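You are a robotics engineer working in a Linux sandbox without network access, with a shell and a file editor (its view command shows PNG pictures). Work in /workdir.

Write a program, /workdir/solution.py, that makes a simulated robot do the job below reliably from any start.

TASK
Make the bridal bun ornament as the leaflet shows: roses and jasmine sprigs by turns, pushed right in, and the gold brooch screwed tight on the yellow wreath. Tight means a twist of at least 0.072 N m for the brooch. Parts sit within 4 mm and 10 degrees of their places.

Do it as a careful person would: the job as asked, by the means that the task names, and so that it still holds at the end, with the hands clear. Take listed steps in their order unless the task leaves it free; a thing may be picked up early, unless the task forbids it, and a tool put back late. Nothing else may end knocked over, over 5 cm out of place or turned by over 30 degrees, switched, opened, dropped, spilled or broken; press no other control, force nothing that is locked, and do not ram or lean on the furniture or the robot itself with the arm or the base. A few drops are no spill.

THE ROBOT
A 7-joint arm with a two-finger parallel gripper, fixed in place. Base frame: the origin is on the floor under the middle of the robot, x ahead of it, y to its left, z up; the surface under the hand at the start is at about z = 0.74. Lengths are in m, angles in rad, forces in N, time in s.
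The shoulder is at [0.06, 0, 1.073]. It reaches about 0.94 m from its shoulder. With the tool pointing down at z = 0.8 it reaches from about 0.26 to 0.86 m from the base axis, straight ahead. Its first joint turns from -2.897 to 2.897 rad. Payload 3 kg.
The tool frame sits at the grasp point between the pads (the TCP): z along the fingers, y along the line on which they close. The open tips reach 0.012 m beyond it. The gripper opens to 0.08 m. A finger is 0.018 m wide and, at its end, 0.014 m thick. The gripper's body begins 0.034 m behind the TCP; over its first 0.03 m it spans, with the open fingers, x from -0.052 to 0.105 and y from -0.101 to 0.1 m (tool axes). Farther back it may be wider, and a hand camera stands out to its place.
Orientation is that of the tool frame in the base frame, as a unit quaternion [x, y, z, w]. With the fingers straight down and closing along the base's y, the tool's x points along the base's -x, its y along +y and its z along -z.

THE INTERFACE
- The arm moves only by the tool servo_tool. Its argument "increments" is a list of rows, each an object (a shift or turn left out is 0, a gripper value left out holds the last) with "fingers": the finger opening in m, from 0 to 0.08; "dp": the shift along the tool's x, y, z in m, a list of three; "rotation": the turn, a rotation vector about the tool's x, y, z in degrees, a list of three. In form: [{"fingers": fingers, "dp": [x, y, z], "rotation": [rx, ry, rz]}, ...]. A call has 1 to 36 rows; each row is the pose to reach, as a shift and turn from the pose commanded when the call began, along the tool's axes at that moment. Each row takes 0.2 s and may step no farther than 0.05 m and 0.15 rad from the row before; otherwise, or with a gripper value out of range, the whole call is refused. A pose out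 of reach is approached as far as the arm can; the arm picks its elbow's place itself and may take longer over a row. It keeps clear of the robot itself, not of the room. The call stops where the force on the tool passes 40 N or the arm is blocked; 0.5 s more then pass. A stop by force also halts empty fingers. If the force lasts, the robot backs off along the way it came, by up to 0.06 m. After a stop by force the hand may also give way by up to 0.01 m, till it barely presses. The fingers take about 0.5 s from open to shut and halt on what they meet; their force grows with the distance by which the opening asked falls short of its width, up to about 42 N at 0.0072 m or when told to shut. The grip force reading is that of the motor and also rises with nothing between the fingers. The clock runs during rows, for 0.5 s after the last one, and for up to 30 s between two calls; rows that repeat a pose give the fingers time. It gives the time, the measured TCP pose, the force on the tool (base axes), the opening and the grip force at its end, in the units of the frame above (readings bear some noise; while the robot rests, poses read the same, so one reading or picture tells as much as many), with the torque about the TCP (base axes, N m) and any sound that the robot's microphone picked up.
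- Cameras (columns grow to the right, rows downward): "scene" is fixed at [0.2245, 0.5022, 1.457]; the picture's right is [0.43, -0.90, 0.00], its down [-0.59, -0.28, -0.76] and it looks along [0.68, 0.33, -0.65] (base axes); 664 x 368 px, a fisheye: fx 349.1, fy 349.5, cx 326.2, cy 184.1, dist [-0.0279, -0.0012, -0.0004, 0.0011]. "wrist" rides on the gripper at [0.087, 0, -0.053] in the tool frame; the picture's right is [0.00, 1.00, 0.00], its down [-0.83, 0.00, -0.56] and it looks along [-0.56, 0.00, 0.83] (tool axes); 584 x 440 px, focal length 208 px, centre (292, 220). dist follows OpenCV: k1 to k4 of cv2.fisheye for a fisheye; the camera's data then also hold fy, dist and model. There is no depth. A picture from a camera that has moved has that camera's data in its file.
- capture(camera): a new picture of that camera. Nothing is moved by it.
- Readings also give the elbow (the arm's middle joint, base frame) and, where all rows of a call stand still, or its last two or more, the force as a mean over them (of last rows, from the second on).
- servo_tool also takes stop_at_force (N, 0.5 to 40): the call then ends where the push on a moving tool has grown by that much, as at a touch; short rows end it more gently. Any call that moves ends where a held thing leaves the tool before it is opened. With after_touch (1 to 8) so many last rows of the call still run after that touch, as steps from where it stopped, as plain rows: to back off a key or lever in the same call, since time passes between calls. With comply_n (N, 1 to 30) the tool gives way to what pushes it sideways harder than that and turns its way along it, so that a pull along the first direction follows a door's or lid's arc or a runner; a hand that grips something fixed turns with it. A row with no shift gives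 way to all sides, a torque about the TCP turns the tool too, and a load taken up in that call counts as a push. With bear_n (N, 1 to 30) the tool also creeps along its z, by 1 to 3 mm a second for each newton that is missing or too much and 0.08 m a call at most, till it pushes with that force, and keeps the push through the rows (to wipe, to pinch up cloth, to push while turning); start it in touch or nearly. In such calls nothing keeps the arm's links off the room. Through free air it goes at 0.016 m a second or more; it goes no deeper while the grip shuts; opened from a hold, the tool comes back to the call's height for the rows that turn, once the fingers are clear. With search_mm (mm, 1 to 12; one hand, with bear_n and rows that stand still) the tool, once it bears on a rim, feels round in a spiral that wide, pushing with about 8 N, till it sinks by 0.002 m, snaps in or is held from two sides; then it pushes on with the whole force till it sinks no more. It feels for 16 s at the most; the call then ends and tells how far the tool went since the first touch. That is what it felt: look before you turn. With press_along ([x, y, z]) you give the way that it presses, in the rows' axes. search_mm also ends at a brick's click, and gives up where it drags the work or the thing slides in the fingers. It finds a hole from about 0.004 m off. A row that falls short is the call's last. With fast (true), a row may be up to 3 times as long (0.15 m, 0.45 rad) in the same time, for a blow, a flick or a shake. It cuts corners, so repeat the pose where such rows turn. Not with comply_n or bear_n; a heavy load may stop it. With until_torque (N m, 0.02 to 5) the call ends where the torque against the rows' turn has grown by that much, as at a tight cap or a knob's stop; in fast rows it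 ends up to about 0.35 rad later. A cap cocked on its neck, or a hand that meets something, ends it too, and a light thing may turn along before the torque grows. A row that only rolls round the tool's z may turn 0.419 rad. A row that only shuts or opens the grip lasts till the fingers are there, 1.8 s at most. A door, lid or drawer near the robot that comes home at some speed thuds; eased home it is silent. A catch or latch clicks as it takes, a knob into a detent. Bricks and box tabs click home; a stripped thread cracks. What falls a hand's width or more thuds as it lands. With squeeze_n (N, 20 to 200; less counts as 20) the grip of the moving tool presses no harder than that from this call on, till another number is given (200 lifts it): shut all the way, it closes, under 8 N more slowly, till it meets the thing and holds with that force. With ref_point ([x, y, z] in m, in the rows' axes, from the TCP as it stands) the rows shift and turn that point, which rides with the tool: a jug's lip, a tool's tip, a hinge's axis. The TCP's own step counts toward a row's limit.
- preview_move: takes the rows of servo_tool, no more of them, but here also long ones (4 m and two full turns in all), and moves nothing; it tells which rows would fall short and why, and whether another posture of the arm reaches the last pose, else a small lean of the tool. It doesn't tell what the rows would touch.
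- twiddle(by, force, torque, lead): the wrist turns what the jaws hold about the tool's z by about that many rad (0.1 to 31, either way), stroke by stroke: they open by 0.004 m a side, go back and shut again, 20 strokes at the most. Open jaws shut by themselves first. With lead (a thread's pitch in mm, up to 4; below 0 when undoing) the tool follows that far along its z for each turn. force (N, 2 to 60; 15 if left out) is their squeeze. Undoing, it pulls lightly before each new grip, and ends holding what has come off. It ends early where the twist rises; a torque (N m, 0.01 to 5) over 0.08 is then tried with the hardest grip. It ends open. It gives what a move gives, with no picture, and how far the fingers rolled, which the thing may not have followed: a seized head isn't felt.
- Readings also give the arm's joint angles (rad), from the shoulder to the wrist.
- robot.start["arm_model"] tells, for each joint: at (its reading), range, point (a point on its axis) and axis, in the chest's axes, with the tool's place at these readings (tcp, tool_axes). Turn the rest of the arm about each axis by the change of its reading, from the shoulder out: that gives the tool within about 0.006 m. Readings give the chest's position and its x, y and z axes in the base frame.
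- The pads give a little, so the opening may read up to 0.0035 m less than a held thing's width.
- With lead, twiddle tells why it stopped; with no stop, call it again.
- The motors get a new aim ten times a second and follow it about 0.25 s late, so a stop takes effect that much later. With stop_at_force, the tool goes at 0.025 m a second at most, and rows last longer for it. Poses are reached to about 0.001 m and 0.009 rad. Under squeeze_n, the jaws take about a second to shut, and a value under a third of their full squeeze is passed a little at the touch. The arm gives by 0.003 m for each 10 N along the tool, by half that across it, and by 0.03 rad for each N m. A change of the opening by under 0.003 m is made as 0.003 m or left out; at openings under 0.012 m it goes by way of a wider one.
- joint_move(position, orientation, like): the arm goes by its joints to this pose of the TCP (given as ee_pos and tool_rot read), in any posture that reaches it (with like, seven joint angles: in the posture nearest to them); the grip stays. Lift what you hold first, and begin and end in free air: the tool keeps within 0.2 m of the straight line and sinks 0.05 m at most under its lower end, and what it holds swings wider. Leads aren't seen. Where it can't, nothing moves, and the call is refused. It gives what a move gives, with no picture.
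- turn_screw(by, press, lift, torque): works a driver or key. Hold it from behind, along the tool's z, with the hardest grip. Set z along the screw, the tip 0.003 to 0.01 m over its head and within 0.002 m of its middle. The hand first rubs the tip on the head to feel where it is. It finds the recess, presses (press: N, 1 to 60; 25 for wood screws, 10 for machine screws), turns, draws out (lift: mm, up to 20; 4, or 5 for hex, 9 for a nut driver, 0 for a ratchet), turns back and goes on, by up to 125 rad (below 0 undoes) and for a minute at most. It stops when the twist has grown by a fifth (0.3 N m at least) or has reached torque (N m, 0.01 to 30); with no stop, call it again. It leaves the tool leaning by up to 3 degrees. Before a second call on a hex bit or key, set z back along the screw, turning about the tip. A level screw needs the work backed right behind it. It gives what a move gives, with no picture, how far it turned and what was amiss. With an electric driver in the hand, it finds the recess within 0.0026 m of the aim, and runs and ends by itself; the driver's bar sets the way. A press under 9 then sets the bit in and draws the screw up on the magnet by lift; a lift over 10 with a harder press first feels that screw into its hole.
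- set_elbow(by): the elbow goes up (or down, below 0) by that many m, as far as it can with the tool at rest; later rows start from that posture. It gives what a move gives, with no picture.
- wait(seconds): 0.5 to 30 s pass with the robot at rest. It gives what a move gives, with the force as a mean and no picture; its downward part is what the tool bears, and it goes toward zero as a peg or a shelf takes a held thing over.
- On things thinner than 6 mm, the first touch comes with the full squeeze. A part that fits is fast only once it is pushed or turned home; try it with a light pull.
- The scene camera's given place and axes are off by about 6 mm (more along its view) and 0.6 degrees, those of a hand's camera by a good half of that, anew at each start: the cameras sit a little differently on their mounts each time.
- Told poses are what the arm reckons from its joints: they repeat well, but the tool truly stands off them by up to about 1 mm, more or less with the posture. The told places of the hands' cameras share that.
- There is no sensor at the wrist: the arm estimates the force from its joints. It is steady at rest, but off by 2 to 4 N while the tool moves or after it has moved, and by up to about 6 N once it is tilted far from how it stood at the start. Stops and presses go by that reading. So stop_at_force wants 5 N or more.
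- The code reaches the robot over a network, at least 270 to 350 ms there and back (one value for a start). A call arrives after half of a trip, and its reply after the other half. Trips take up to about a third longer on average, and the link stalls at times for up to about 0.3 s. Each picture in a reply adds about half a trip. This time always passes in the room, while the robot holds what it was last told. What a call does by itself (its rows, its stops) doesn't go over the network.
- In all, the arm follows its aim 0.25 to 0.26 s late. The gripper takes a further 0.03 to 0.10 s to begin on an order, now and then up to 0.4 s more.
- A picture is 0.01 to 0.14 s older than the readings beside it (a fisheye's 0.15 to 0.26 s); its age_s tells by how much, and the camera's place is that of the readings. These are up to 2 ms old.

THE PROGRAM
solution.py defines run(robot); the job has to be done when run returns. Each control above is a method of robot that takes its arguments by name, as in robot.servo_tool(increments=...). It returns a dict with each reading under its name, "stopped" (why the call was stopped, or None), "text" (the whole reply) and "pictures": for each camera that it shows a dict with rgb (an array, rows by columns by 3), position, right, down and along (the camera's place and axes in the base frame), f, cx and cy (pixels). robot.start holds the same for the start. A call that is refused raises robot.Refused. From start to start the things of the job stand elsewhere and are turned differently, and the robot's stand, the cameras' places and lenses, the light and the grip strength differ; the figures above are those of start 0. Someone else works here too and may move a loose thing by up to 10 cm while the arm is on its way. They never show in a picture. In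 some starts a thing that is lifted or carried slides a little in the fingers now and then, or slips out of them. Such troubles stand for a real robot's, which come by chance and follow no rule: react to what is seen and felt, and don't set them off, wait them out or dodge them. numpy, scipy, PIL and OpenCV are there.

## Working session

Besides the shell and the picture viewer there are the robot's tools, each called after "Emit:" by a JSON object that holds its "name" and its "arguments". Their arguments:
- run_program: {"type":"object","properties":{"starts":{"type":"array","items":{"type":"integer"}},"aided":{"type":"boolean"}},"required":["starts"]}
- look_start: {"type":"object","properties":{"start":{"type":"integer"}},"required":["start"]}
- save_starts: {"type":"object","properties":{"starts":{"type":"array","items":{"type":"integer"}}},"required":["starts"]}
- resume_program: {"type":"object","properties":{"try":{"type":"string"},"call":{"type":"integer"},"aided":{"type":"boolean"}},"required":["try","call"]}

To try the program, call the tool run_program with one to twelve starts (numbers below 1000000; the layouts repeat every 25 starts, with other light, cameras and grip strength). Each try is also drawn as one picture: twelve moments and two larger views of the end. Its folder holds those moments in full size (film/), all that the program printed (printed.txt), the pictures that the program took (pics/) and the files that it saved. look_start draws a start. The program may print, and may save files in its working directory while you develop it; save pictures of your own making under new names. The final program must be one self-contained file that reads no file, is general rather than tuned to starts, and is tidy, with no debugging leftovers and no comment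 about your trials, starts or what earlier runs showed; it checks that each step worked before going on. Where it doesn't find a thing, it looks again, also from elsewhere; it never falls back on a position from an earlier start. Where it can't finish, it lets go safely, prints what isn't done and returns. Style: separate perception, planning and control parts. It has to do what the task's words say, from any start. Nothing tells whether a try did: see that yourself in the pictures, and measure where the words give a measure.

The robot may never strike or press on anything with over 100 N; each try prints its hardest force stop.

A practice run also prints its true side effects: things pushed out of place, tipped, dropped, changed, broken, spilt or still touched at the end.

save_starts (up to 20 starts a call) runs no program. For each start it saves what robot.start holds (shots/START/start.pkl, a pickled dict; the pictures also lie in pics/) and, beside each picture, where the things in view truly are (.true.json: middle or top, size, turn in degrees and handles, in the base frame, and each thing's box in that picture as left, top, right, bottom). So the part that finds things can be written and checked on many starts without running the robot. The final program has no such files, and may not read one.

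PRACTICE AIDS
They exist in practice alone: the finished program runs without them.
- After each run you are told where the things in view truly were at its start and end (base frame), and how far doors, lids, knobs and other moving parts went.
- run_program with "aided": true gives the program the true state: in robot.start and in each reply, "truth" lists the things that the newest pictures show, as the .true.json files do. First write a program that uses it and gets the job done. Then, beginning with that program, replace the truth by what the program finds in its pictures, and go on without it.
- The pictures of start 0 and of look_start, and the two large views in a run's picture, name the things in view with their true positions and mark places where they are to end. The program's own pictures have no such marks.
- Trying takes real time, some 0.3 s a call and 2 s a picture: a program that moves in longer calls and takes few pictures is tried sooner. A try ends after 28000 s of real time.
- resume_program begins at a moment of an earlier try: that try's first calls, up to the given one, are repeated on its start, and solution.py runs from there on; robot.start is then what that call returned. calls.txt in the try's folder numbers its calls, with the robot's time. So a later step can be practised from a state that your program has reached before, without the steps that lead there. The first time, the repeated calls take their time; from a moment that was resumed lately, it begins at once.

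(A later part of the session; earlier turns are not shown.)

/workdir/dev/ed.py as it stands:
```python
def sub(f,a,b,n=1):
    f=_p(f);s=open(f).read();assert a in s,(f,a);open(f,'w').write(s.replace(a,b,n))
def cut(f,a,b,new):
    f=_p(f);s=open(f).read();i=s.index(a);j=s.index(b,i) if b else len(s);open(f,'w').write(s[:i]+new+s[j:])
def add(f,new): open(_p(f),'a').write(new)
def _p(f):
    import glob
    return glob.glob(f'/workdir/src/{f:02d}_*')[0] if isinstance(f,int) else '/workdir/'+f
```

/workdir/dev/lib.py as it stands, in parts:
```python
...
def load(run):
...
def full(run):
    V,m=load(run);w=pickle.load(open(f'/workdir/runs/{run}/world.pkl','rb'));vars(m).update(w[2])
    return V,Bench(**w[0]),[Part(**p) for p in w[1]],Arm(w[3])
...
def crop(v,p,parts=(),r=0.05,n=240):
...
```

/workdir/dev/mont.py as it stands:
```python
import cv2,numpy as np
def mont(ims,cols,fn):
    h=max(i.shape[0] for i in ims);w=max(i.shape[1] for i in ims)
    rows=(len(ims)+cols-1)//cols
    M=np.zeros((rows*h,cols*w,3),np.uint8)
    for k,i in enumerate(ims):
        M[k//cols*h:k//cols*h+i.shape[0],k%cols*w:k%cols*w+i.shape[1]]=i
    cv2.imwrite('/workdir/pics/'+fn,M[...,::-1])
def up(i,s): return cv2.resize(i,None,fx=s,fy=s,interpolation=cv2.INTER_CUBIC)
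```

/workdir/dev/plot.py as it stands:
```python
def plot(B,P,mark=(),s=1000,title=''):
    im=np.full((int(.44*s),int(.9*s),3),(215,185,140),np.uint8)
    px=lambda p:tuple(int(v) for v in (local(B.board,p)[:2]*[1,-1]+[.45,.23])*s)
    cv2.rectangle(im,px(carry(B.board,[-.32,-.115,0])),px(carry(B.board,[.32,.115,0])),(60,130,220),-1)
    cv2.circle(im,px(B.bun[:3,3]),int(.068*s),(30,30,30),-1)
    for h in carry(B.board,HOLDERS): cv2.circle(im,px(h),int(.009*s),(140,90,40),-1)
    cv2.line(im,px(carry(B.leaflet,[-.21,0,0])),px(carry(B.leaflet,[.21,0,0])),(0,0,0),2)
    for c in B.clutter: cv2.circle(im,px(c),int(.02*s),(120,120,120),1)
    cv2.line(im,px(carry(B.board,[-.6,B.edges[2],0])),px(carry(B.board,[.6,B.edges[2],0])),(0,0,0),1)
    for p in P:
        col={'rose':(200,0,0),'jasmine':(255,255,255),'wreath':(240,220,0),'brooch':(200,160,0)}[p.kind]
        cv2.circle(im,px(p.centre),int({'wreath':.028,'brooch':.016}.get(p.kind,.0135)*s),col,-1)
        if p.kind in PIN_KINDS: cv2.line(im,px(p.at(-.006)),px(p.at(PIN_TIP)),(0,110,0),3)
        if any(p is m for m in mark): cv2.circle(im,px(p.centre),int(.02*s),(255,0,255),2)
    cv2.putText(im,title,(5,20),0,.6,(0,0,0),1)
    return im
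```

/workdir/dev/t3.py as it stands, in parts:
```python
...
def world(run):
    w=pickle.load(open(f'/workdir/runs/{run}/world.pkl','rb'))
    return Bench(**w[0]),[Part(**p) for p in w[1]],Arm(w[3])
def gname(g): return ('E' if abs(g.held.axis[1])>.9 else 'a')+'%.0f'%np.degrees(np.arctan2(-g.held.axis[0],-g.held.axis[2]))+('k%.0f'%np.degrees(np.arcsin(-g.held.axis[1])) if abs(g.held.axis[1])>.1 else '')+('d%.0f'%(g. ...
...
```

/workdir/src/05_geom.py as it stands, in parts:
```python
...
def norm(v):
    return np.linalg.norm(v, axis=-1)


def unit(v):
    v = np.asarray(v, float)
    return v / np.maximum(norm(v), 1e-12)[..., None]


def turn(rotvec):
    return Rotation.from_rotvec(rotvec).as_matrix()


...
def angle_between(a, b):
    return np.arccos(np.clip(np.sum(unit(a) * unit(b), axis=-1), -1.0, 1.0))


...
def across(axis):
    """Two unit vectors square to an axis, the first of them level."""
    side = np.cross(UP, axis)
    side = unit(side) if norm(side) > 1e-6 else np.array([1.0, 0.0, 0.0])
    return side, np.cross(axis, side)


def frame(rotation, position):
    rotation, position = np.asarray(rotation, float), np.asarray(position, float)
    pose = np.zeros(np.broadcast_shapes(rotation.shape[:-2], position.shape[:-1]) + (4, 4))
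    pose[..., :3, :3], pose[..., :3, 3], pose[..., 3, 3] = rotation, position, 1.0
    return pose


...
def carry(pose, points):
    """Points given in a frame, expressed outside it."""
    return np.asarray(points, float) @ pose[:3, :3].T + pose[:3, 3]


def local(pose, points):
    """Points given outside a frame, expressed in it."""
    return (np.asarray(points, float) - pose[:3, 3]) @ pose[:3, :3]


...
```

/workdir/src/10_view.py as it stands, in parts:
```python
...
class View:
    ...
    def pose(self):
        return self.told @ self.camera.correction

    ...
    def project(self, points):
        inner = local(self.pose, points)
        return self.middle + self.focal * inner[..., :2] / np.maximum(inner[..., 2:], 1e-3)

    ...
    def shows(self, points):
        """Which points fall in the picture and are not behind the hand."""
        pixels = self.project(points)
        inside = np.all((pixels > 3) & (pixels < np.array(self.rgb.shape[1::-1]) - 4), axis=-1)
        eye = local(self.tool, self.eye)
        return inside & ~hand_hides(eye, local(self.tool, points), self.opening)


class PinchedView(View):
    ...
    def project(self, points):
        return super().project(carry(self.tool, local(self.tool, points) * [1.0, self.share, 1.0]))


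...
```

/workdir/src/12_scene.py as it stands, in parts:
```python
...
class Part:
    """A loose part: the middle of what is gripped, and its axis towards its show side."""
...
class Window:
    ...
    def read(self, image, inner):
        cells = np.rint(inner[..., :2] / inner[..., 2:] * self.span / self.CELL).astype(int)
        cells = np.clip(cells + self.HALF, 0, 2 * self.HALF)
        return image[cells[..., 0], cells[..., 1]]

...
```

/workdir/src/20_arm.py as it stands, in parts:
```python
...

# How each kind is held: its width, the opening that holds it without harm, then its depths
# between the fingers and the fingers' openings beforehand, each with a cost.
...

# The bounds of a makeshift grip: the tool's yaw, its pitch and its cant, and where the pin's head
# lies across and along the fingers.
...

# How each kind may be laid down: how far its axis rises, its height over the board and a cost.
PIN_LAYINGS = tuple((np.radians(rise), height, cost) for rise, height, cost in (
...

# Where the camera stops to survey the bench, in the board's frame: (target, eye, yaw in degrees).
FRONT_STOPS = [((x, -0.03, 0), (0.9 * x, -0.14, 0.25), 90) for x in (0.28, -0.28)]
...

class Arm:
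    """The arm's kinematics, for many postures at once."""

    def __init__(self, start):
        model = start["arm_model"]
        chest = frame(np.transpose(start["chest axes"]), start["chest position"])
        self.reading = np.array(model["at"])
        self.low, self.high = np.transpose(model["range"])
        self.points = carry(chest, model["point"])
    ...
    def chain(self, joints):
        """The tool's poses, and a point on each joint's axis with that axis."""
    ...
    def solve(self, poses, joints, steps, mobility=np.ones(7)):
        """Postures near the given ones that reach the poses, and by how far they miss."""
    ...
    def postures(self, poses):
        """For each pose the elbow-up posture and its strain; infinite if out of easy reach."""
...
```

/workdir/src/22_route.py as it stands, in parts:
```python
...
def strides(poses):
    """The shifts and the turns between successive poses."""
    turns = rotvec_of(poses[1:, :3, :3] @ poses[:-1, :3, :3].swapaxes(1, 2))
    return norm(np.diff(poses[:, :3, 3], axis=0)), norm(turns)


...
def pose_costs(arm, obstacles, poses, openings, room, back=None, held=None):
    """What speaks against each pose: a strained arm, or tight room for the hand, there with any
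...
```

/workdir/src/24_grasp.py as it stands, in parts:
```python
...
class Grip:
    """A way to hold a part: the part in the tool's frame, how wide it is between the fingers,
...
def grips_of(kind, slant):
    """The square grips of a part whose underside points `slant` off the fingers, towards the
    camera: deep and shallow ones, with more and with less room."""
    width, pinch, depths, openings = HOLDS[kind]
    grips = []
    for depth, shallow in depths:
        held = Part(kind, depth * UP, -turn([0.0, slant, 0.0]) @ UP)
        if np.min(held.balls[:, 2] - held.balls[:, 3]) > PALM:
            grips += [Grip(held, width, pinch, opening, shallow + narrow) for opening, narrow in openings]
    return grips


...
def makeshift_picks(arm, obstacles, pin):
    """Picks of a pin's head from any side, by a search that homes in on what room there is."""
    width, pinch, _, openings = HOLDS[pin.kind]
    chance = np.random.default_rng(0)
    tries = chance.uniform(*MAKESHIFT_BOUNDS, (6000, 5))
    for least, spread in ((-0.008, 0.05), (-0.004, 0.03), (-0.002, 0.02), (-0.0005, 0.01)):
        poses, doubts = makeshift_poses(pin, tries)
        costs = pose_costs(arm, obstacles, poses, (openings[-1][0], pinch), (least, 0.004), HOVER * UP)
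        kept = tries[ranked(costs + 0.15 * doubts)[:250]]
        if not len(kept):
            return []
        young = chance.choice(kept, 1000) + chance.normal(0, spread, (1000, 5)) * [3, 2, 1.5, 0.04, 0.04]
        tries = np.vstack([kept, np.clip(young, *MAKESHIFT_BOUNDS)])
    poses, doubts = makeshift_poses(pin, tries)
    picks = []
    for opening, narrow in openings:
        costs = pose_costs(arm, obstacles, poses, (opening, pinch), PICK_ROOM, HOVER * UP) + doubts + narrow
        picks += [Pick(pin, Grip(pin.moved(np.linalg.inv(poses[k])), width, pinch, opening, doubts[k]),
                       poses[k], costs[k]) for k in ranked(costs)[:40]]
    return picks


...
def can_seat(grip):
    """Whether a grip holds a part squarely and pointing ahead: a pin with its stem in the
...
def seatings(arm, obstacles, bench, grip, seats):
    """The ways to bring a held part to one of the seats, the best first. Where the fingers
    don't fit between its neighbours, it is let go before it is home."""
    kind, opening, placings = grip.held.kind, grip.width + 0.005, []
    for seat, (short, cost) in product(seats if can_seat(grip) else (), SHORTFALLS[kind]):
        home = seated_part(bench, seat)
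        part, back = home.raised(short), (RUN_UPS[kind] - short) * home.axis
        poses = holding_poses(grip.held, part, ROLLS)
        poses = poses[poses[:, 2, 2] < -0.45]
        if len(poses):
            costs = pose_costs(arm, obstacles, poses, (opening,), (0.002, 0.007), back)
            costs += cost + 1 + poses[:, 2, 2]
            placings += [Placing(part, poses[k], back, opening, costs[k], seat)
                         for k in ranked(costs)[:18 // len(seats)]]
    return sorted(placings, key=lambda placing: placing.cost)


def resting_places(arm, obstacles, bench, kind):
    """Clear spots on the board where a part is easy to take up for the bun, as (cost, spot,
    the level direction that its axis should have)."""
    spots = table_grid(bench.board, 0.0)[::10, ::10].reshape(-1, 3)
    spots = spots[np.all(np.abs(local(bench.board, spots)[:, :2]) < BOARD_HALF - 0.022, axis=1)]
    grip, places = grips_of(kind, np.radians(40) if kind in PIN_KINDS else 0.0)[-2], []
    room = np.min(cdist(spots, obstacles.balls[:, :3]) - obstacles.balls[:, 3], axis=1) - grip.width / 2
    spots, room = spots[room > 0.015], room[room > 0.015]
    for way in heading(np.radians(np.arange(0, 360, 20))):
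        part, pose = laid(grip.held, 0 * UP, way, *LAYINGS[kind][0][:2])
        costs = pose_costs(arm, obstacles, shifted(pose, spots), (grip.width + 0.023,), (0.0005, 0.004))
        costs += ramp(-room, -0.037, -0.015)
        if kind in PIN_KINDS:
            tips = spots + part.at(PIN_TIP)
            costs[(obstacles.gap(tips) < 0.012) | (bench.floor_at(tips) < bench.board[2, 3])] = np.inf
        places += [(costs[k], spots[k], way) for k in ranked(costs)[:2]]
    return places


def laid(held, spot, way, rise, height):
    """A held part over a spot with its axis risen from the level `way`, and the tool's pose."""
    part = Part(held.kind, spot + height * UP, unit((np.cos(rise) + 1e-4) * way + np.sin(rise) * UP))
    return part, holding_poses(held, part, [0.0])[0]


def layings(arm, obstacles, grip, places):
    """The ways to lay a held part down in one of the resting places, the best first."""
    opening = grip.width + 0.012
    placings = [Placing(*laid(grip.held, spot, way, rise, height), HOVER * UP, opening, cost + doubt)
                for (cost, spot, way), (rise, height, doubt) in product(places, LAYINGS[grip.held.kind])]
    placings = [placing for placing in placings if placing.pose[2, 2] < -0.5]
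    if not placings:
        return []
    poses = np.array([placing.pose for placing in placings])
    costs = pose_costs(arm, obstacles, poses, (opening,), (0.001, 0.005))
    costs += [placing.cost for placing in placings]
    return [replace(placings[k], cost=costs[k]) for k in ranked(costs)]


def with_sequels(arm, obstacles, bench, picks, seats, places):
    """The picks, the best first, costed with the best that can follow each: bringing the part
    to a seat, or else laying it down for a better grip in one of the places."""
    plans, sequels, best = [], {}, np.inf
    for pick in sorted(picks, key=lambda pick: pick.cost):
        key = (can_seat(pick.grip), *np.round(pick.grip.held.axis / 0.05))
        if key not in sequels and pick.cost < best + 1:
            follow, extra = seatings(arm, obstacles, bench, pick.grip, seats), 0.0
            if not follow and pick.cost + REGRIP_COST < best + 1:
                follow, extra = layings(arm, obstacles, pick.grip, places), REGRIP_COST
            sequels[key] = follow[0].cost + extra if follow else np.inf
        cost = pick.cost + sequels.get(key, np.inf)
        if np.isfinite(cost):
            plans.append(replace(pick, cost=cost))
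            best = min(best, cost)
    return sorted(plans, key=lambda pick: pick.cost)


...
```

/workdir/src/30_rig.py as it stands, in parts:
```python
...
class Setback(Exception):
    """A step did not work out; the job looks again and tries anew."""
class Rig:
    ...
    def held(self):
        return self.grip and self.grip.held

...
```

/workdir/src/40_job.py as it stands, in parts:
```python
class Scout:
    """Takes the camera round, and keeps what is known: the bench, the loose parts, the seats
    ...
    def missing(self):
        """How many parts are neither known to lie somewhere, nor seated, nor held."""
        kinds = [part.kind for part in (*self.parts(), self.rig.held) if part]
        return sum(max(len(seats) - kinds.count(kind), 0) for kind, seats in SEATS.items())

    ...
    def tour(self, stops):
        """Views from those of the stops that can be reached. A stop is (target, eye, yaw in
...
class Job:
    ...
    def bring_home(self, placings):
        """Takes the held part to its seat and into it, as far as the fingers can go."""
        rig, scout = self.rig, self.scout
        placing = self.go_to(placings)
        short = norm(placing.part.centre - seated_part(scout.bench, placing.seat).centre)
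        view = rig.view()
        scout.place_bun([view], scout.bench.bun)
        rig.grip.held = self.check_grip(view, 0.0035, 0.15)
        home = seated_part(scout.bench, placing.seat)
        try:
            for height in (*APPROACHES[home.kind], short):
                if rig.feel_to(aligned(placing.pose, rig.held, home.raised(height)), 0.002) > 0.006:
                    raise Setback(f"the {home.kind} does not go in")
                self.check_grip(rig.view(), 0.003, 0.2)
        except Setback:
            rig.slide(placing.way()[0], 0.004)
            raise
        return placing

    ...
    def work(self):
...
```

Emit:
{"name": "run_program", "arguments": {"starts": [4], "aided": true}}

```text
start 4: the program crashed; ended at 34 s after 17 calls; force stops 0; side effects: none; picture: runs/028_start4/film.png
truly, at the start (base frame, m): rose pin middle [0.579, 0.29, 0.765], turned -174.0 degrees; jasmine sprig middle [0.523, 0.411, 0.765], turned 149.0 degrees; rose pin middle [0.359, 0.483, 0.765], turned -105.0 degrees; jasmine sprig middle [0.425, 0.694, 0.765], turned 156.0 degrees; rose pin middle [0.155, 0.803, 0.764], turned 176.0 degrees; jasmine sprig middle [0.364, 0.782, 0.757], turned 154.0 degrees; rose pin middle [0.688, 0.386, 0.765], turned -138.0 degrees; jasmine sprig middle [0.544, 0.366, 0.765], turned -118.0 degrees; rose pin middle [0.419, 0.347, 0.749], turned 2.0 degrees; jasmine sprig middle [0.441, 0.311, 0.766], turned 112.0 degrees; crown wreath middle [0.248, 0.739, 0.768], turned -45.0 degrees; brooch middle [0.634, 0.354, 0.771], turned 135.0 degrees; bun pad middle [0.45, 0.552, 0.793], turned -45.0 degrees; bun board middle [0.443, 0.544, 0.759], turned -45.0 degrees
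truly, at the end (base frame, m): rose pin middle [0.579, 0.29, 0.765], turned -174.0 degrees; jasmine sprig middle [0.523, 0.411, 0.765], turned 149.0 degrees; rose pin middle [0.359, 0.483, 0.765], turned -105.0 degrees; jasmine sprig middle [0.425, 0.694, 0.765], turned 156.0 degrees; rose pin middle [0.155, 0.803, 0.764], turned 176.0 degrees; jasmine sprig middle [0.364, 0.782, 0.757], turned 154.0 degrees; rose pin middle [0.688, 0.386, 0.765], turned -138.0 degrees; jasmine sprig middle [0.544, 0.366, 0.765], turned -118.0 degrees; rose pin middle [0.419, 0.347, 0.749], turned 2.0 degrees; jasmine sprig middle [0.441, 0.311, 0.766], turned 112.0 degrees; crown wreath middle [0.248, 0.739, 0.768], turned -45.0 degrees; brooch middle [0.634, 0.354, 0.771], turned 135.0 degrees; bun pad middle [0.45, 0.552, 0.793], turned -45.0 degrees; bun board middle [0.443, 0.544, 0.759], turned -45.0 degrees; bun ornament leaflet middle [0.651, 0.717, 0.873], turned -47.0 degrees
Traceback (most recent call last):
  File "<string>", line 84, in run
  File "/workdir/src/40_job.py", line 350, in run
    Job(robot).work()
    ~~~~~~~~~~~~~~~^^
  File "/workdir/src/40_job.py", line 340, in work
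    if not self.step():
           ~~~~~~~~~^^
  File "/workdir/src/40_job.py", line 331, in step
    if self.advance(wanted, self.free_seats(kind)) or self.advance(in_the_way, ()):
       ~~~~~~~~~~~~^^^^^^^^^^^^^^^^^^^^^^^^^^^^^^^
  File "/workdir/src/40_job.py", line 306, in advance
    picks = self.plan(parts, seats) if parts else []
            ~~~~~~~~~^^^^^^^^^^^^^^
  File "/workdir/src/40_job.py", line 181, in plan
    picks = [replace(pick, cost=pick.cost + 2 * likeness(pick.pose, self.tried))
                                                ^^^^^^^^
NameError: name 'likeness' is not defined. Did you mean: 'license'?
```

```bash
cd /workdir; python - <<'E'
exec(open('/workdir/dev/ed.py').read())
sub(24,'''def with_sequels''','''def likeness(pose, others):
    """How many of the other poses are much like this one."""
    steps = np.linalg.inv(pose) @ np.reshape(others, (-1, 4, 4))
    return np.sum((norm(steps[:, :3, 3]) < 0.012) & (np.trace(steps, axis1=1, axis2=2) > 3.9))


def with_sequels''')
E
python -m pyflakes --version 2>&1 | head -1
cat > dev/fake.py <<'E'
# kinematics-only run of the whole job on saved worlds
exec(open('/workdir/dev/t3.py').read().split("def one")[0])
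import io,contextlib,collections
class Fake:
    class Refused(Exception): pass
    def __init__(s,start):
        s.start=start;s.arm=Arm(start);s.q=np.array(start['joint angles']);s.pose=s.arm.chain(s.q[None])[0][0];s.w=.08;s.t=0
    def R(s,st=None): return dict(tool_rot=Rotation.from_matrix(s.pose[:3,:3]).as_quat(),ee_pos=s.pose[:3,3],grip_width=s.w,grip_force=3,stopped=st,**{'joint angles':s.q})
    def servo_tool(s,increments,**k):
        assert 1<=len(increments)<=36
        b=s.pose;prev=np.eye(4)
        for r in increments:
            d=frame(turn(np.radians(r.get('rotation',[0,0,0]))),r.get('dp',[0,0,0]));a,c=strides(np.array([prev,d]));assert a<.05 and c<.15,(a,c);prev=d
            s.q=np.clip(s.arm.solve((b@d)[None],s.q[None],3)[0][0],s.arm.low,s.arm.high);s.w=r.get('fingers',s.w);s.t+=.2
        s.pose=s.arm.chain(s.q[None])[0][0];s.t+=.85;return s.R()
    def set_elbow(s,by):
        q=s.arm.postures(s.pose[None])[0][0];s.t+=2
        for _ in range(20): s.q=s.arm.solve(s.pose[None],(s.q+.1*(q-s.q)*[1,1,1,0,0,0,0])[None],3)[0][0]
        return s.R()
    def twiddle(s,**k): s.t+=80;return s.R('torque asked for')
Rig.view=lambda s:None;Rig.pinched=lambda s,v:v
glimpse=lambda v,b,p,o:p;find_seated=lambda v,b,p,o:p;find_again=lambda v,b,p,o:p
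Scout.place_bun=lambda *a:True;Scout.gather=lambda *a:None
def one(run):
    w=pickle.load(open(f'/workdir/runs/{run}/world.pkl','rb'));B,P,arm=world(run);f=Fake(w[3]);j=Job(f);s=j.scout;out=[];t0=time.time()
    s.bench,s.loose,s.calibrated=B,P,True;s.lost=s.missing();s.tour(BACK_STOPS)
    go=j.go_to;ld=j.lay_down
    def go_to(o,*a):
        p=go(o,*a)
        if isinstance(p,Pick): out.append(' '+p.part.kind[0]+'%.0f'%p.cost)
        elif p.seat is not None: out.append('>%s(%s,%.1f)'%(str(p.seat)[0],gname(j.rig.grip)[1:],p.cost))
        return p
    def lay_down():
        ld();p=s.loose[-1]
        if p.kind in PIN_KINDS and p.axis[2]>-.5: s.loose[-1]=Part(p.kind,np.array([*p.centre[:2],B.board[2,3]+.0133]),unit(p.axis*[1,1,0]))
    j.go_to=go_to;j.lay_down=lay_down
    Setback.__init__=lambda e,m:out.append('!'+sys._getframe(2).f_code.co_name+'/'+sys._getframe(3).f_code.co_name+':'+m[-12:])
    with contextlib.redirect_stdout(io.StringIO()): j.work()
    return run[9:]+''.join(out)[:600]+' | %d %.0fs cpu %.0f'%(len(s.taken),f.t,time.time()-t0)
MAX_SETBACKS=4
if __name__=='__main__':
    from multiprocessing import Pool
    A={r.split('start')[1]:r for r in open('/workdir/dev/all.txt').read().split()}
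    for s in Pool(2).imap(one,[A[k] for k in sys.argv[1:]]): print(s,flush=True)
E
OMP_NUM_THREADS=1 python dev/fake.py 4 3
```

```text
python3.13: No module named pyflakesmultiprocessing.pool.RemoteTraceback: 
"""
Traceback (most recent call last):
  File "/workdir/dev/fake.py", line 38, in one
    with contextlib.redirect_stdout(io.StringIO()): j.work()
                                                    ~~~~~~^^
  File "/workdir/src/40_job.py", line 340, in work
    if not self.step():
           ~~~~~~~~~^^
  File "/workdir/src/40_job.py", line 331, in step
    if self.advance(wanted, self.free_seats(kind)) or self.advance(in_the_way, ()):
       ~~~~~~~~~~~~^^^^^^^^^^^^^^^^^^^^^^^^^^^^^^^
  File "/workdir/src/40_job.py", line 308, in advance
    part = scout.inspect(picks[0].part, yaw_and_lean(picks[0].pose[:3, :3])[0])
  File "/workdir/src/40_job.py", line 125, in inspect
    and all(view.shows(other.balls[:, :3]).all() for view in views)]
        ~~~^^^^^^^^^^^^^^^^^^^^^^^^^^^^^^^^^^^^^^^^^^^^^^^^^^^^^^^^
  File "/workdir/src/40_job.py", line 125, in <genexpr>
    and all(view.shows(other.balls[:, :3]).all() for view in views)]
            ^^^^^^^^^^
AttributeError: 'NoneType' object has no attribute 'shows'
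"""

The above exception was the direct cause of the following exception:

Traceback (most recent call last):
  File "/workdir/dev/fake.py", line 44, in <module>
    for s in Pool(2).imap(one,[A[k] for k in sys.argv[1:]]): print(s,flush=True)
             ~~~~~~~~~~~~^^^^^^^^^^^^^^^^^^^^^^^^^^^^^^^^^^
AttributeError: 'NoneType' object has no attribute 'shows'
```

```bash
cd /workdir; sed -i 's/^Rig.view=lambda s:None/class NV:\n    def shows(s,p): return np.ones(1)\nRig.view=lambda s:NV()/' dev/fake.py; OMP_NUM_THREADS=1 python dev/fake.py 4 3 2>&1 | tail -12
```

```text
4 r2>8(60,0.2) r2>6(60,0.4) r2>2(70,1.7) r4 r1>0(35,0.2) r5 r1>4(40,0.1) j1>9(40,0.6) j4 j1>3(45,0.7) j4 j1>7(55,1.3) j5 j2>1(40,1.0) j8 j2>5(35,1.3) w3 w3 w3 w3 w3 w3 w3 w3 w3 w3 w3 w3 w3 w3 w3 w3 w3 w3 w3 w3 w3 w3 w3 w3 w3 w3 w3 w3 w3 w3 w3 w3 w3 w3 w3 w3 w3 w3 w3 w3 w3 w3 w3 w3 w3 w3 w3 w3 w3 w3 w3 w3 w3 w3 w3 w3 w3 w3 w3 w3 w3 w3 w3 w3 w3 w3 w3 w3 w3 w3 w3 w3 w3 w3 w3 w3 w3 w3 w3 w3 w3 w3 w3 w3 w3 w3 w3 w3 w3 w3 w3 w3 w3 w3 w3 w3 w3 w3 w3 w3 w3 w3 w3 w3 | 10 3278s cpu 261
3 r0>8(45,0.1) r1>2(60,0.7) r4>6(60,0.6) r5>4(70,1.8) r12 r2>0(35,0.3) j0>1(0,0.3) j1>9(45,0.9) j2>3(60,1.4) j3>7(55,1.3) j8 j2>5(40,1.1) w4 w3 w3 w3 w3 w3 w3 w3 w3 w3 w3 w3 w3 w3 w3 w3 w3 w3 w3 w3 w3 w3 w3 w3 w3 w3 w3 w3 w3 w3 w3 w3 w3 w3 w3 w3 w3 w3 w3 w3 w3 w3 w3 w3 w3 w3 w3 w3 w3 w3 w3 w3 w3 w3 w3 w3 w3 w3 w3 w3 w3 w3 w3 w3 w3 w3 w3 w3 w3 w3 w3 w3 w3 w3 w3 w3 w3 w3 w3 w3 w3 w3 w3 w3 w3 w3 w3 w3 w3 w3 w3 w3 w3 w3 w3 w3 w3 w3 w3 w3 w3 w3 w3 w3 w3 w3 w3 w3 | 10 3268s cpu 343
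```

```bash
cd /workdir; cat > dev/t6.py <<'E'
exec(open('/workdir/dev/lib.py').read())
C=[]
for r in ['015_start1','027_start0','027_start3','026_start3','012_start4']:
    V,B,P,arm=full(r)
    for kind,c in (('w',carry(B.board,[-.275,0,.0215])),('b',carry(B.board,[.27,0,.027]))):
        for v in V:
            a=np.degrees(angle_between(v.eye-c,UP));d=norm(v.eye-c)
            if v.shows(c) and a>60 and d<.25: C.append((kind,d/(a-55),a,d,v,c))
ims=[]
for kind in 'wb':
  for _,_,a,d,v,c in sorted([x for x in C if x[0]==kind],key=lambda x:x[1])[:4]:
    im=crop(v,c,(),.04,320);u=v.project(c);s=160/(.04*v.focal/local(v.pose,c)[2]);side=across(unit(v.eye-c))[0]
    for z in (0,-.006,-.012):
        for k in (-1,1): cv2.circle(im,tuple(int(x) for x in (v.project(c+k*(.0285 if kind=='w' else .0155)*side+z*UP)-u)*s+160),2,(255,0,255),-1)
    ims.append(im);print(round(a),round(d,2))
mont(ims,4,'m1.png')
print([t for t in V[1].truth+V[2].truth if t['name'] in('brooch','crown wreath')][:2])
E
python dev/t6.py
```

```text
77 0.22
64 0.16
67 0.24
67 0.24
65 0.17
67 0.22
67 0.24
67 0.24
[{'name': 'crown wreath', 'centre': [0.248, 0.739, 0.768], 'size': [0.057, 0.057, 0.012], 'yaw': -45.0, 'tilt': 0, 'foot_top_z': [0.762, 0.773]}, {'name': 'brooch', 'centre': [0.634, 0.354, 0.771], 'size': [0.032, 0.032, 0.019], 'yaw': 135.0, 'tilt': 0, 'foot_top_z': [0.762, 0.781]}]
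```

View /workdir/pics/m1.png

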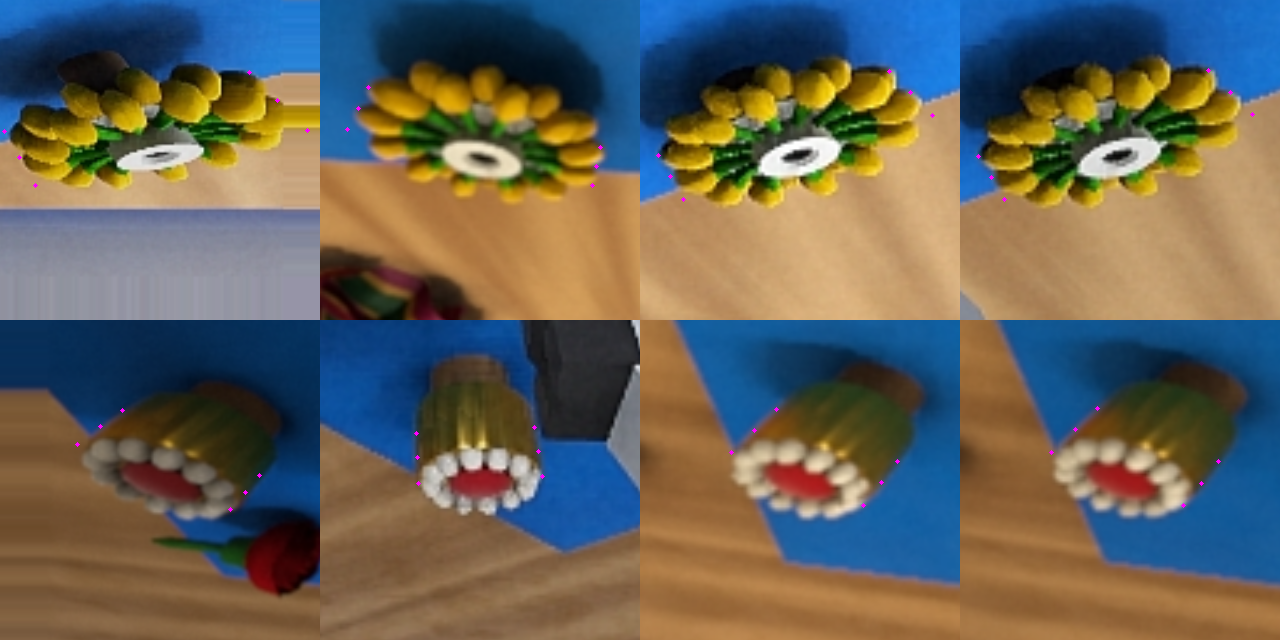

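```bash
cd /workdir; python - <<'E'
exec(open('/workdir/dev/ed.py').read())
cut(20,'# How each kind is held','# The bounds of a makeshift','')
cut(20,'# How each kind may be laid','# Where the camera stops','')
sub(20,'''class Arm:''','''@dataclass(frozen=True)
class Handling:
    """How a kind of part is handled. Where there is a choice, each option ends with its cost."""
    width: float      # between the fingers
    pinch: float      # the opening that holds it without harm
    depths: tuple     # of its middle between the fingers
    openings: tuple   # of the fingers before they grip
    layings: tuple    # how far its axis may rise (degrees) as it is laid down, and its height then
    stages: tuple     # the heights over its seat at which it is checked on the way in
    shortfalls: tuple  # how far short of its seat it is let go
    release: float    # the opening that lets it go there
    room: tuple       # the least and the ample room for the hand there


PIN_HANDLING = Handling(
    0.027, 0.0205, ((0.004, 0.0), (0.0065, 0.25), (0.009, 1.2)), ((0.037, 0.0), (0.032, 0.5)),
    ((0, 0.015, 0.1), (15, 0.0155, 0.0), (-10, 0.0155, 0.3), (-20, 0.0155, 1.5), (30, 0.023, 1.0),
     (50, 0.034, 3.0), (-48, 0.015, 4.0), (-90, 0.012, 6.0)),
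    (0.04, 0.028, 0.015), ((0.003, 0.0), (0.008, 0.5), (0.012, 1.2)), 0.032, (0.002, 0.007))
HANDLING = {
    "rose": PIN_HANDLING, "jasmine": PIN_HANDLING,
    "wreath": Handling(0.057, 0.049, ((0.004, 0.0),), ((0.07, 0.0), (0.063, 0.5)), ((90, 0.014, 0.0),),
                       (0.06, 0.024), ((0.014, 0.0),), 0.0595, (-0.004, 0.002)),
    "brooch": Handling(0.0315, 0.028, ((0.002, 0.0),), ((0.045, 0.0), (0.038, 0.5)), ((90, 0.021, 0.0),),
                       (0.04, 0.012), ((0.004, 0.0),), 0.048, (0.0, 0.007))}


class Arm:''')
sub(24,'''    width, pinch, depths, openings = HOLDS[kind]
    grips = []
    for depth, shallow in depths:''','''    how, grips = HANDLING[kind], []
    for depth, shallow in how.depths:''')
sub(24,'Grip(held, width, pinch, opening, shallow + narrow) for opening, narrow in openings]','Grip(held, how.width, how.pinch, opening, shallow + narrow) for opening, narrow in how.openings]')
sub(24,'''    width, pinch, _, openings = HOLDS[pin.kind]
    chance = np.random.default_rng(0)''','''    how, chance = HANDLING[pin.kind], np.random.default_rng(0)''')
sub(24,'(openings[-1][0], pinch)','(how.openings[-1][0], how.pinch)')
sub(24,'''    for opening, narrow in openings:
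        costs = pose_costs(arm, obstacles, poses, (opening, pinch)''','''    for opening, narrow in how.openings:
        costs = pose_costs(arm, obstacles, poses, (opening, how.pinch)''')
sub(24,'width, pinch, opening, doubts[k])','how.width, how.pinch, opening, doubts[k])')
sub(24,'''    kind, opening, placings = grip.held.kind, grip.width + 0.005, []
    for seat, (short, cost) in product(seats if can_seat(grip) else (), SHORTFALLS[kind]):''','''    how, placings = HANDLING[grip.held.kind], []
    for seat, (short, cost) in product(seats if can_seat(grip) else (), how.shortfalls):''')
sub(24,'RUN_UPS[kind]','how.stages[0]')
sub(24,'(opening,), (0.002, 0.007), back)\n            costs += cost','(how.release,), how.room, back)\n            costs += cost')
sub(24,'back, opening, costs[k], seat)','back, how.release, costs[k], seat)')
sub(24,'LAYINGS[kind][0][:2]','HANDLING[kind].layings[0][:2]')
sub(24,'LAYINGS[grip.held.kind]','HANDLING[grip.held.kind].layings')
sub(24,'''    part = Part(held.kind, spot + height''','''    rise = np.radians(rise)
    part = Part(held.kind, spot + height''')
sub(40,'*APPROACHES[home.kind]','*HANDLING[home.kind].stages[1:]')
sub('dev/fake.py','MAX_SETBACKS=4','MAX_SETBACKS=4;MAX_STEPS=28')
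E
OMP_NUM_THREADS=1 python dev/fake.py 11 22 2>&1 | tail -12
```

```text
11 r1>6(60,0.4) r1>8(60,0.2) r3>4(70,1.1) r4>2(60,1.3) j0>1(-10,0.2) j0>5(10,0.3) j1>9(45,0.7) j7 j2>3(55,0.9) j6 j1>7(55,0.8) w1>w(20,0.6) b0>b(0,0.2) | 11 705s cpu 122
22 r3>2(70,1.6) r4>6(55,0.4) r4>4(60,0.6) r9 r1>8(50,0.4) r7 r2>0(45,0.7) j0>5(0,0.3) j0>9(10,0.5) j6 j2>3(55,0.9)!look/close_ups:p on its way!look/close_ups: no free way!look/close_ups: no free way!look/close_ups: no free way!look/close_ups: no free way | 8 480s cpu 127
```

```bash
cd /workdir && wc -l src/*.py dev/*.py && cat solution.py && cat src/00_head.py src/03_const.py src/05_geom.py src/06_hand.py
```

```text
    18 src/00_head.py
    54 src/03_const.py
    87 src/05_geom.py
    26 src/06_hand.py
   280 src/10_view.py
   532 src/12_scene.py
   130 src/20_arm.py
   191 src/22_route.py
   236 src/24_grasp.py
   120 src/30_rig.py
   350 src/40_job.py
    45 dev/ba.py
    38 dev/base.py
    24 dev/cam.py
     8 dev/ed.py
    46 dev/fake.py
    33 dev/lib.py
     9 dev/mont.py
    16 dev/plot.py
    91 dev/rt.py
    31 dev/s10.py
     7 dev/s2.py
    13 dev/s3.py
    39 dev/s4.py
    43 dev/s5.py
    14 dev/s6.py
    39 dev/s7.py
    14 dev/s8.py
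    44 dev/s9.py
    29 dev/surv.py
    16 dev/t1.py
     9 dev/t2.py
    22 dev/t3.py
    16 dev/t4.py
     6 dev/t5.py
    17 dev/t6.py
    15 dev/t7.py
    19 dev/t8.py
    15 dev/t9.py
  2742 total
exec(open('/workdir/dev/rt.py').read())
"""Makes the bridal bun ornament: five roses and five jasmine sprigs by turns in the
bun's eyelets, then the wreath on the post, then the brooch screwed down on it.

The file has four parts: geometry, perception (wrist camera only), planning and control.
"""
from contextlib import suppress
from dataclasses import dataclass, field, replace
from functools import cached_property, lru_cache
from itertools import product

import cv2
import numpy as np
from scipy import ndimage
from scipy.optimize import least_squares
from scipy.spatial import KDTree
from scipy.spatial.distance import cdist
from scipy.spatial.transform import Rotation

# =============================================================================
# The parts' measures (m). The board frame lies in the middle of the board's top face,
# x along the board and y away from the robot. A pin's places count along its axis from
# the middle of the head, towards the bloom.
# =============================================================================

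TABLE_Z = 0.74
BOARD_HALF = np.array([0.32, 0.115])
BOARD_THICK = 0.012

HOLDERS = np.array([(side * x, y, 0.026) for side in (-1, 1) for x, y in
                    ((0.135, -0.075), (0.135, 0.0), (0.135, 0.075), (0.2, -0.04), (0.2, 0.04))])
HOLDER_RADIUS, HOLDER_BORE = 0.009, 0.0024
STANDS = np.array([(-0.275, 0.0, 0.008), (0.27, 0.0, 0.008)])

BUN_ON_BOARD = np.array([0.0, 0.01, 0.0])
EYELET_RING, EYELET_HEIGHT, EYELET_RIM = 0.0448, 0.0567, 0.00575
EYELET_LEAN = np.radians(25.0)
PLATE_HEIGHT, PLATE_RADIUS, POST_HEIGHT = 0.063, 0.011, 0.082

LEAFLET_WIDTH, LEAFLET_LENGTH, LEAFLET_LEAN = 0.42, 0.282, np.radians(20.0)

HEAD_RADIUS, HEAD_TOP, CALYX_FOOT, PIN_TIP = 0.0135, 0.01, -0.018, -0.042
PIN_KINDS, SEATED_HEIGHT = ("rose", "jasmine"), 0.018

# The seats of each kind, in the leaflet's order: the eyelets by their numbers, then the post.
SEATS = {"rose": (0, 2, 4, 6, 8), "jasmine": (1, 3, 5, 7, 9), "wreath": ("wreath",), "brooch": ("brooch",)}
SEATED_TOPS = {"wreath": 0.075, "brooch": 0.092}

# The convex pieces of each kind of pin: their tint and outline as (place, radius).
STALK = (("stalk", ((PIN_TIP, 0.0005), (-0.04, 0.0013), (-0.037, 0.002), (CALYX_FOOT, 0.002))),
         ("stalk", ((CALYX_FOOT, 0.005), (-0.013, 0.0056))),
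         ("stalk", ((-0.013, 0.0056), (-0.009, 0.0072))))
OUTLINES = {
    "rose": STALK + (("red", ((-0.009, 0.007), (-0.0065, 0.01), (-0.003, 0.0122),
                              (0.005, 0.0135), (0.008, 0.0103), (HEAD_TOP, 0.0068))),),
    "jasmine": STALK + (("white", ((-0.0055, 0.0078), (-0.0038, 0.0108), (0.0005, 0.013),
                                   (0.003, 0.0118), (0.0085, 0.0066), (0.0102, 0.0015))),),
}

# Rings of balls that fill each kind of part: (place, the ring's radius, the balls' radius, count).
PIN_BULK = ((0.0, 0.0038, 0.0102, 6), (-0.014, 0.0, 0.0065, 1), (-0.022, 0.0, 0.003, 1),
            (-0.028, 0.0, 0.003, 1), (-0.034, 0.0, 0.003, 1), (-0.04, 0.0, 0.002, 1))
BULK = {"rose": PIN_BULK, "jasmine": PIN_BULK,
        "wreath": ((-0.008, 0.023, 0.0065, 16), (-0.008, 0.013, 0.005, 10), (-0.005, 0.004, 0.006, 6)),
        "brooch": ((-0.009, 0.007, 0.0105, 8),)}

# The wreath's and the brooch's face as rings of colour: (weight, tint, inner and outer radius),
# and the round edges on their tops: (radius, colour weights that make the inside the brighter).
FACES = {"wreath": ((1.5, "yellow", 0.018, 0.026), (-1.5, "yellow", 0.0, 0.012),
                    (0.5, "white", 0.004, 0.009)),
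         "brooch": ((0.8, "red", 0.0, 0.006), (0.9, "white", 0.009, 0.014))}
TOP_EDGES = {"wreath": ((0.009, (0.3, 0.3, 0.3)), (0.0033, (-0.3, -0.3, -0.3))),
             "brooch": ((0.008, (0.5, -1.0, 0.0)),)}
# =============================================================================
# Geometry
# =============================================================================

UP = np.array([0.0, 0.0, 1.0])
TOOL_DOWN = np.diag([-1.0, 1.0, -1.0])


def norm(v):
    return np.linalg.norm(v, axis=-1)


def unit(v):
    v = np.asarray(v, float)
    return v / np.maximum(norm(v), 1e-12)[..., None]


def turn(rotvec):
    return Rotation.from_rotvec(rotvec).as_matrix()


def rotvec_of(matrix):
    return Rotation.from_matrix(matrix).as_rotvec()


def angle_between(a, b):
    return np.arccos(np.clip(np.sum(unit(a) * unit(b), axis=-1), -1.0, 1.0))


def wrap(angle):
    return (angle + np.pi) % (2 * np.pi) - np.pi


def heading(angle):
    angle = np.asarray(angle, float)
    return np.stack([np.cos(angle), np.sin(angle), np.zeros_like(angle)], axis=-1)


def across(axis):
    """Two unit vectors square to an axis, the first of them level."""
    side = np.cross(UP, axis)
    side = unit(side) if norm(side) > 1e-6 else np.array([1.0, 0.0, 0.0])
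    return side, np.cross(axis, side)


def frame(rotation, position):
    rotation, position = np.asarray(rotation, float), np.asarray(position, float)
    pose = np.zeros(np.broadcast_shapes(rotation.shape[:-2], position.shape[:-1]) + (4, 4))
    pose[..., :3, :3], pose[..., :3, 3], pose[..., 3, 3] = rotation, position, 1.0
    return pose


def shifted(pose, shift):
    return frame(pose[..., :3, :3], pose[..., :3, 3] + shift)


def carry(pose, points):
    """Points given in a frame, expressed outside it."""
    return np.asarray(points, float) @ pose[:3, :3].T + pose[:3, 3]


def local(pose, points):
    """Points given outside a frame, expressed in it."""
    return (np.asarray(points, float) - pose[:3, 3]) @ pose[:3, :3]


def line(start, end, step):
    """The poses on the straight way to a pose, at most `step` apart, the start left out."""
    shift, swing = end[:3, 3] - start[:3, 3], rotvec_of(end[:3, :3] @ start[:3, :3].T)
    count = int(max(norm(shift), norm(swing) / 3) / step) + 1
    shares = np.arange(1, count + 1)[:, None] / count
    return frame(turn(shares * swing) @ start[:3, :3], start[:3, 3] + shares * shift)


def tool_rotation(yaw, lean=(0.0, 0.0, 0.0)):
    """The tool with its camera facing along `yaw` and its fingers swung towards the level
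    vector `lean` by that vector's length."""
    return turn(np.cross(lean, UP)) @ turn(np.multiply.outer(yaw, UP)) @ TOOL_DOWN


def yaw_and_lean(rotation):
    fingers = rotation[..., :, 2]
    lean = unit(fingers * [1.0, 1.0, 0.0]) * angle_between(fingers, -UP)[..., None]
    upright = turn(-np.cross(lean, UP)) @ rotation @ TOOL_DOWN
    return np.arctan2(upright[..., 1, 0], upright[..., 0, 0]), lean


CAMERA_ON_TOOL = np.array([0.087, 0.0, -0.053])
FINGERTIP, PALM = 0.0124, -0.034
FINGER_BOXES, SIGHT_BOXES = 6, 7


def hand_boxes(opening):
    """The hand as boxes in the tool frame (low corners, high corners): the two finger
    tips, the rest of the fingers, the body, what is mounted on it, and the flange."""
    gap = opening / 2
    finger = [((-0.009, gap, -0.006), (0.009, gap + 0.015, FINGERTIP)),
              ((-0.01, gap + 0.003, -0.013), (0.01, gap + 0.021, -0.005)),
              ((-0.0105, gap + 0.003, -0.034), (0.0105, gap + 0.0265, -0.013))]
    boxes = []
    for low, high in finger:
        boxes += [(low, high), ((low[0], -high[1], low[2]), (high[0], -low[1], high[2]))]
    boxes += [((-0.02, -0.103, -0.108), (0.02, 0.102, -0.034)),
              ((-0.03, -0.09, -0.11), (0.03, 0.09, -0.06)),
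              ((-0.052, -0.017, -0.082), (-0.02, 0.017, -0.044)),
              ((0.073, -0.017, -0.085), (0.097, 0.017, -0.049)),
              ((0.097, -0.017, -0.085), (0.109, 0.017, -0.055)),
              ((0.02, -0.008, -0.1), (0.08, 0.008, -0.066)),
              ((-0.045, -0.093, -0.156), (0.045, 0.1, -0.108))]
    boxes = np.array(boxes)
    return boxes[:, 0], boxes[:, 1]
```

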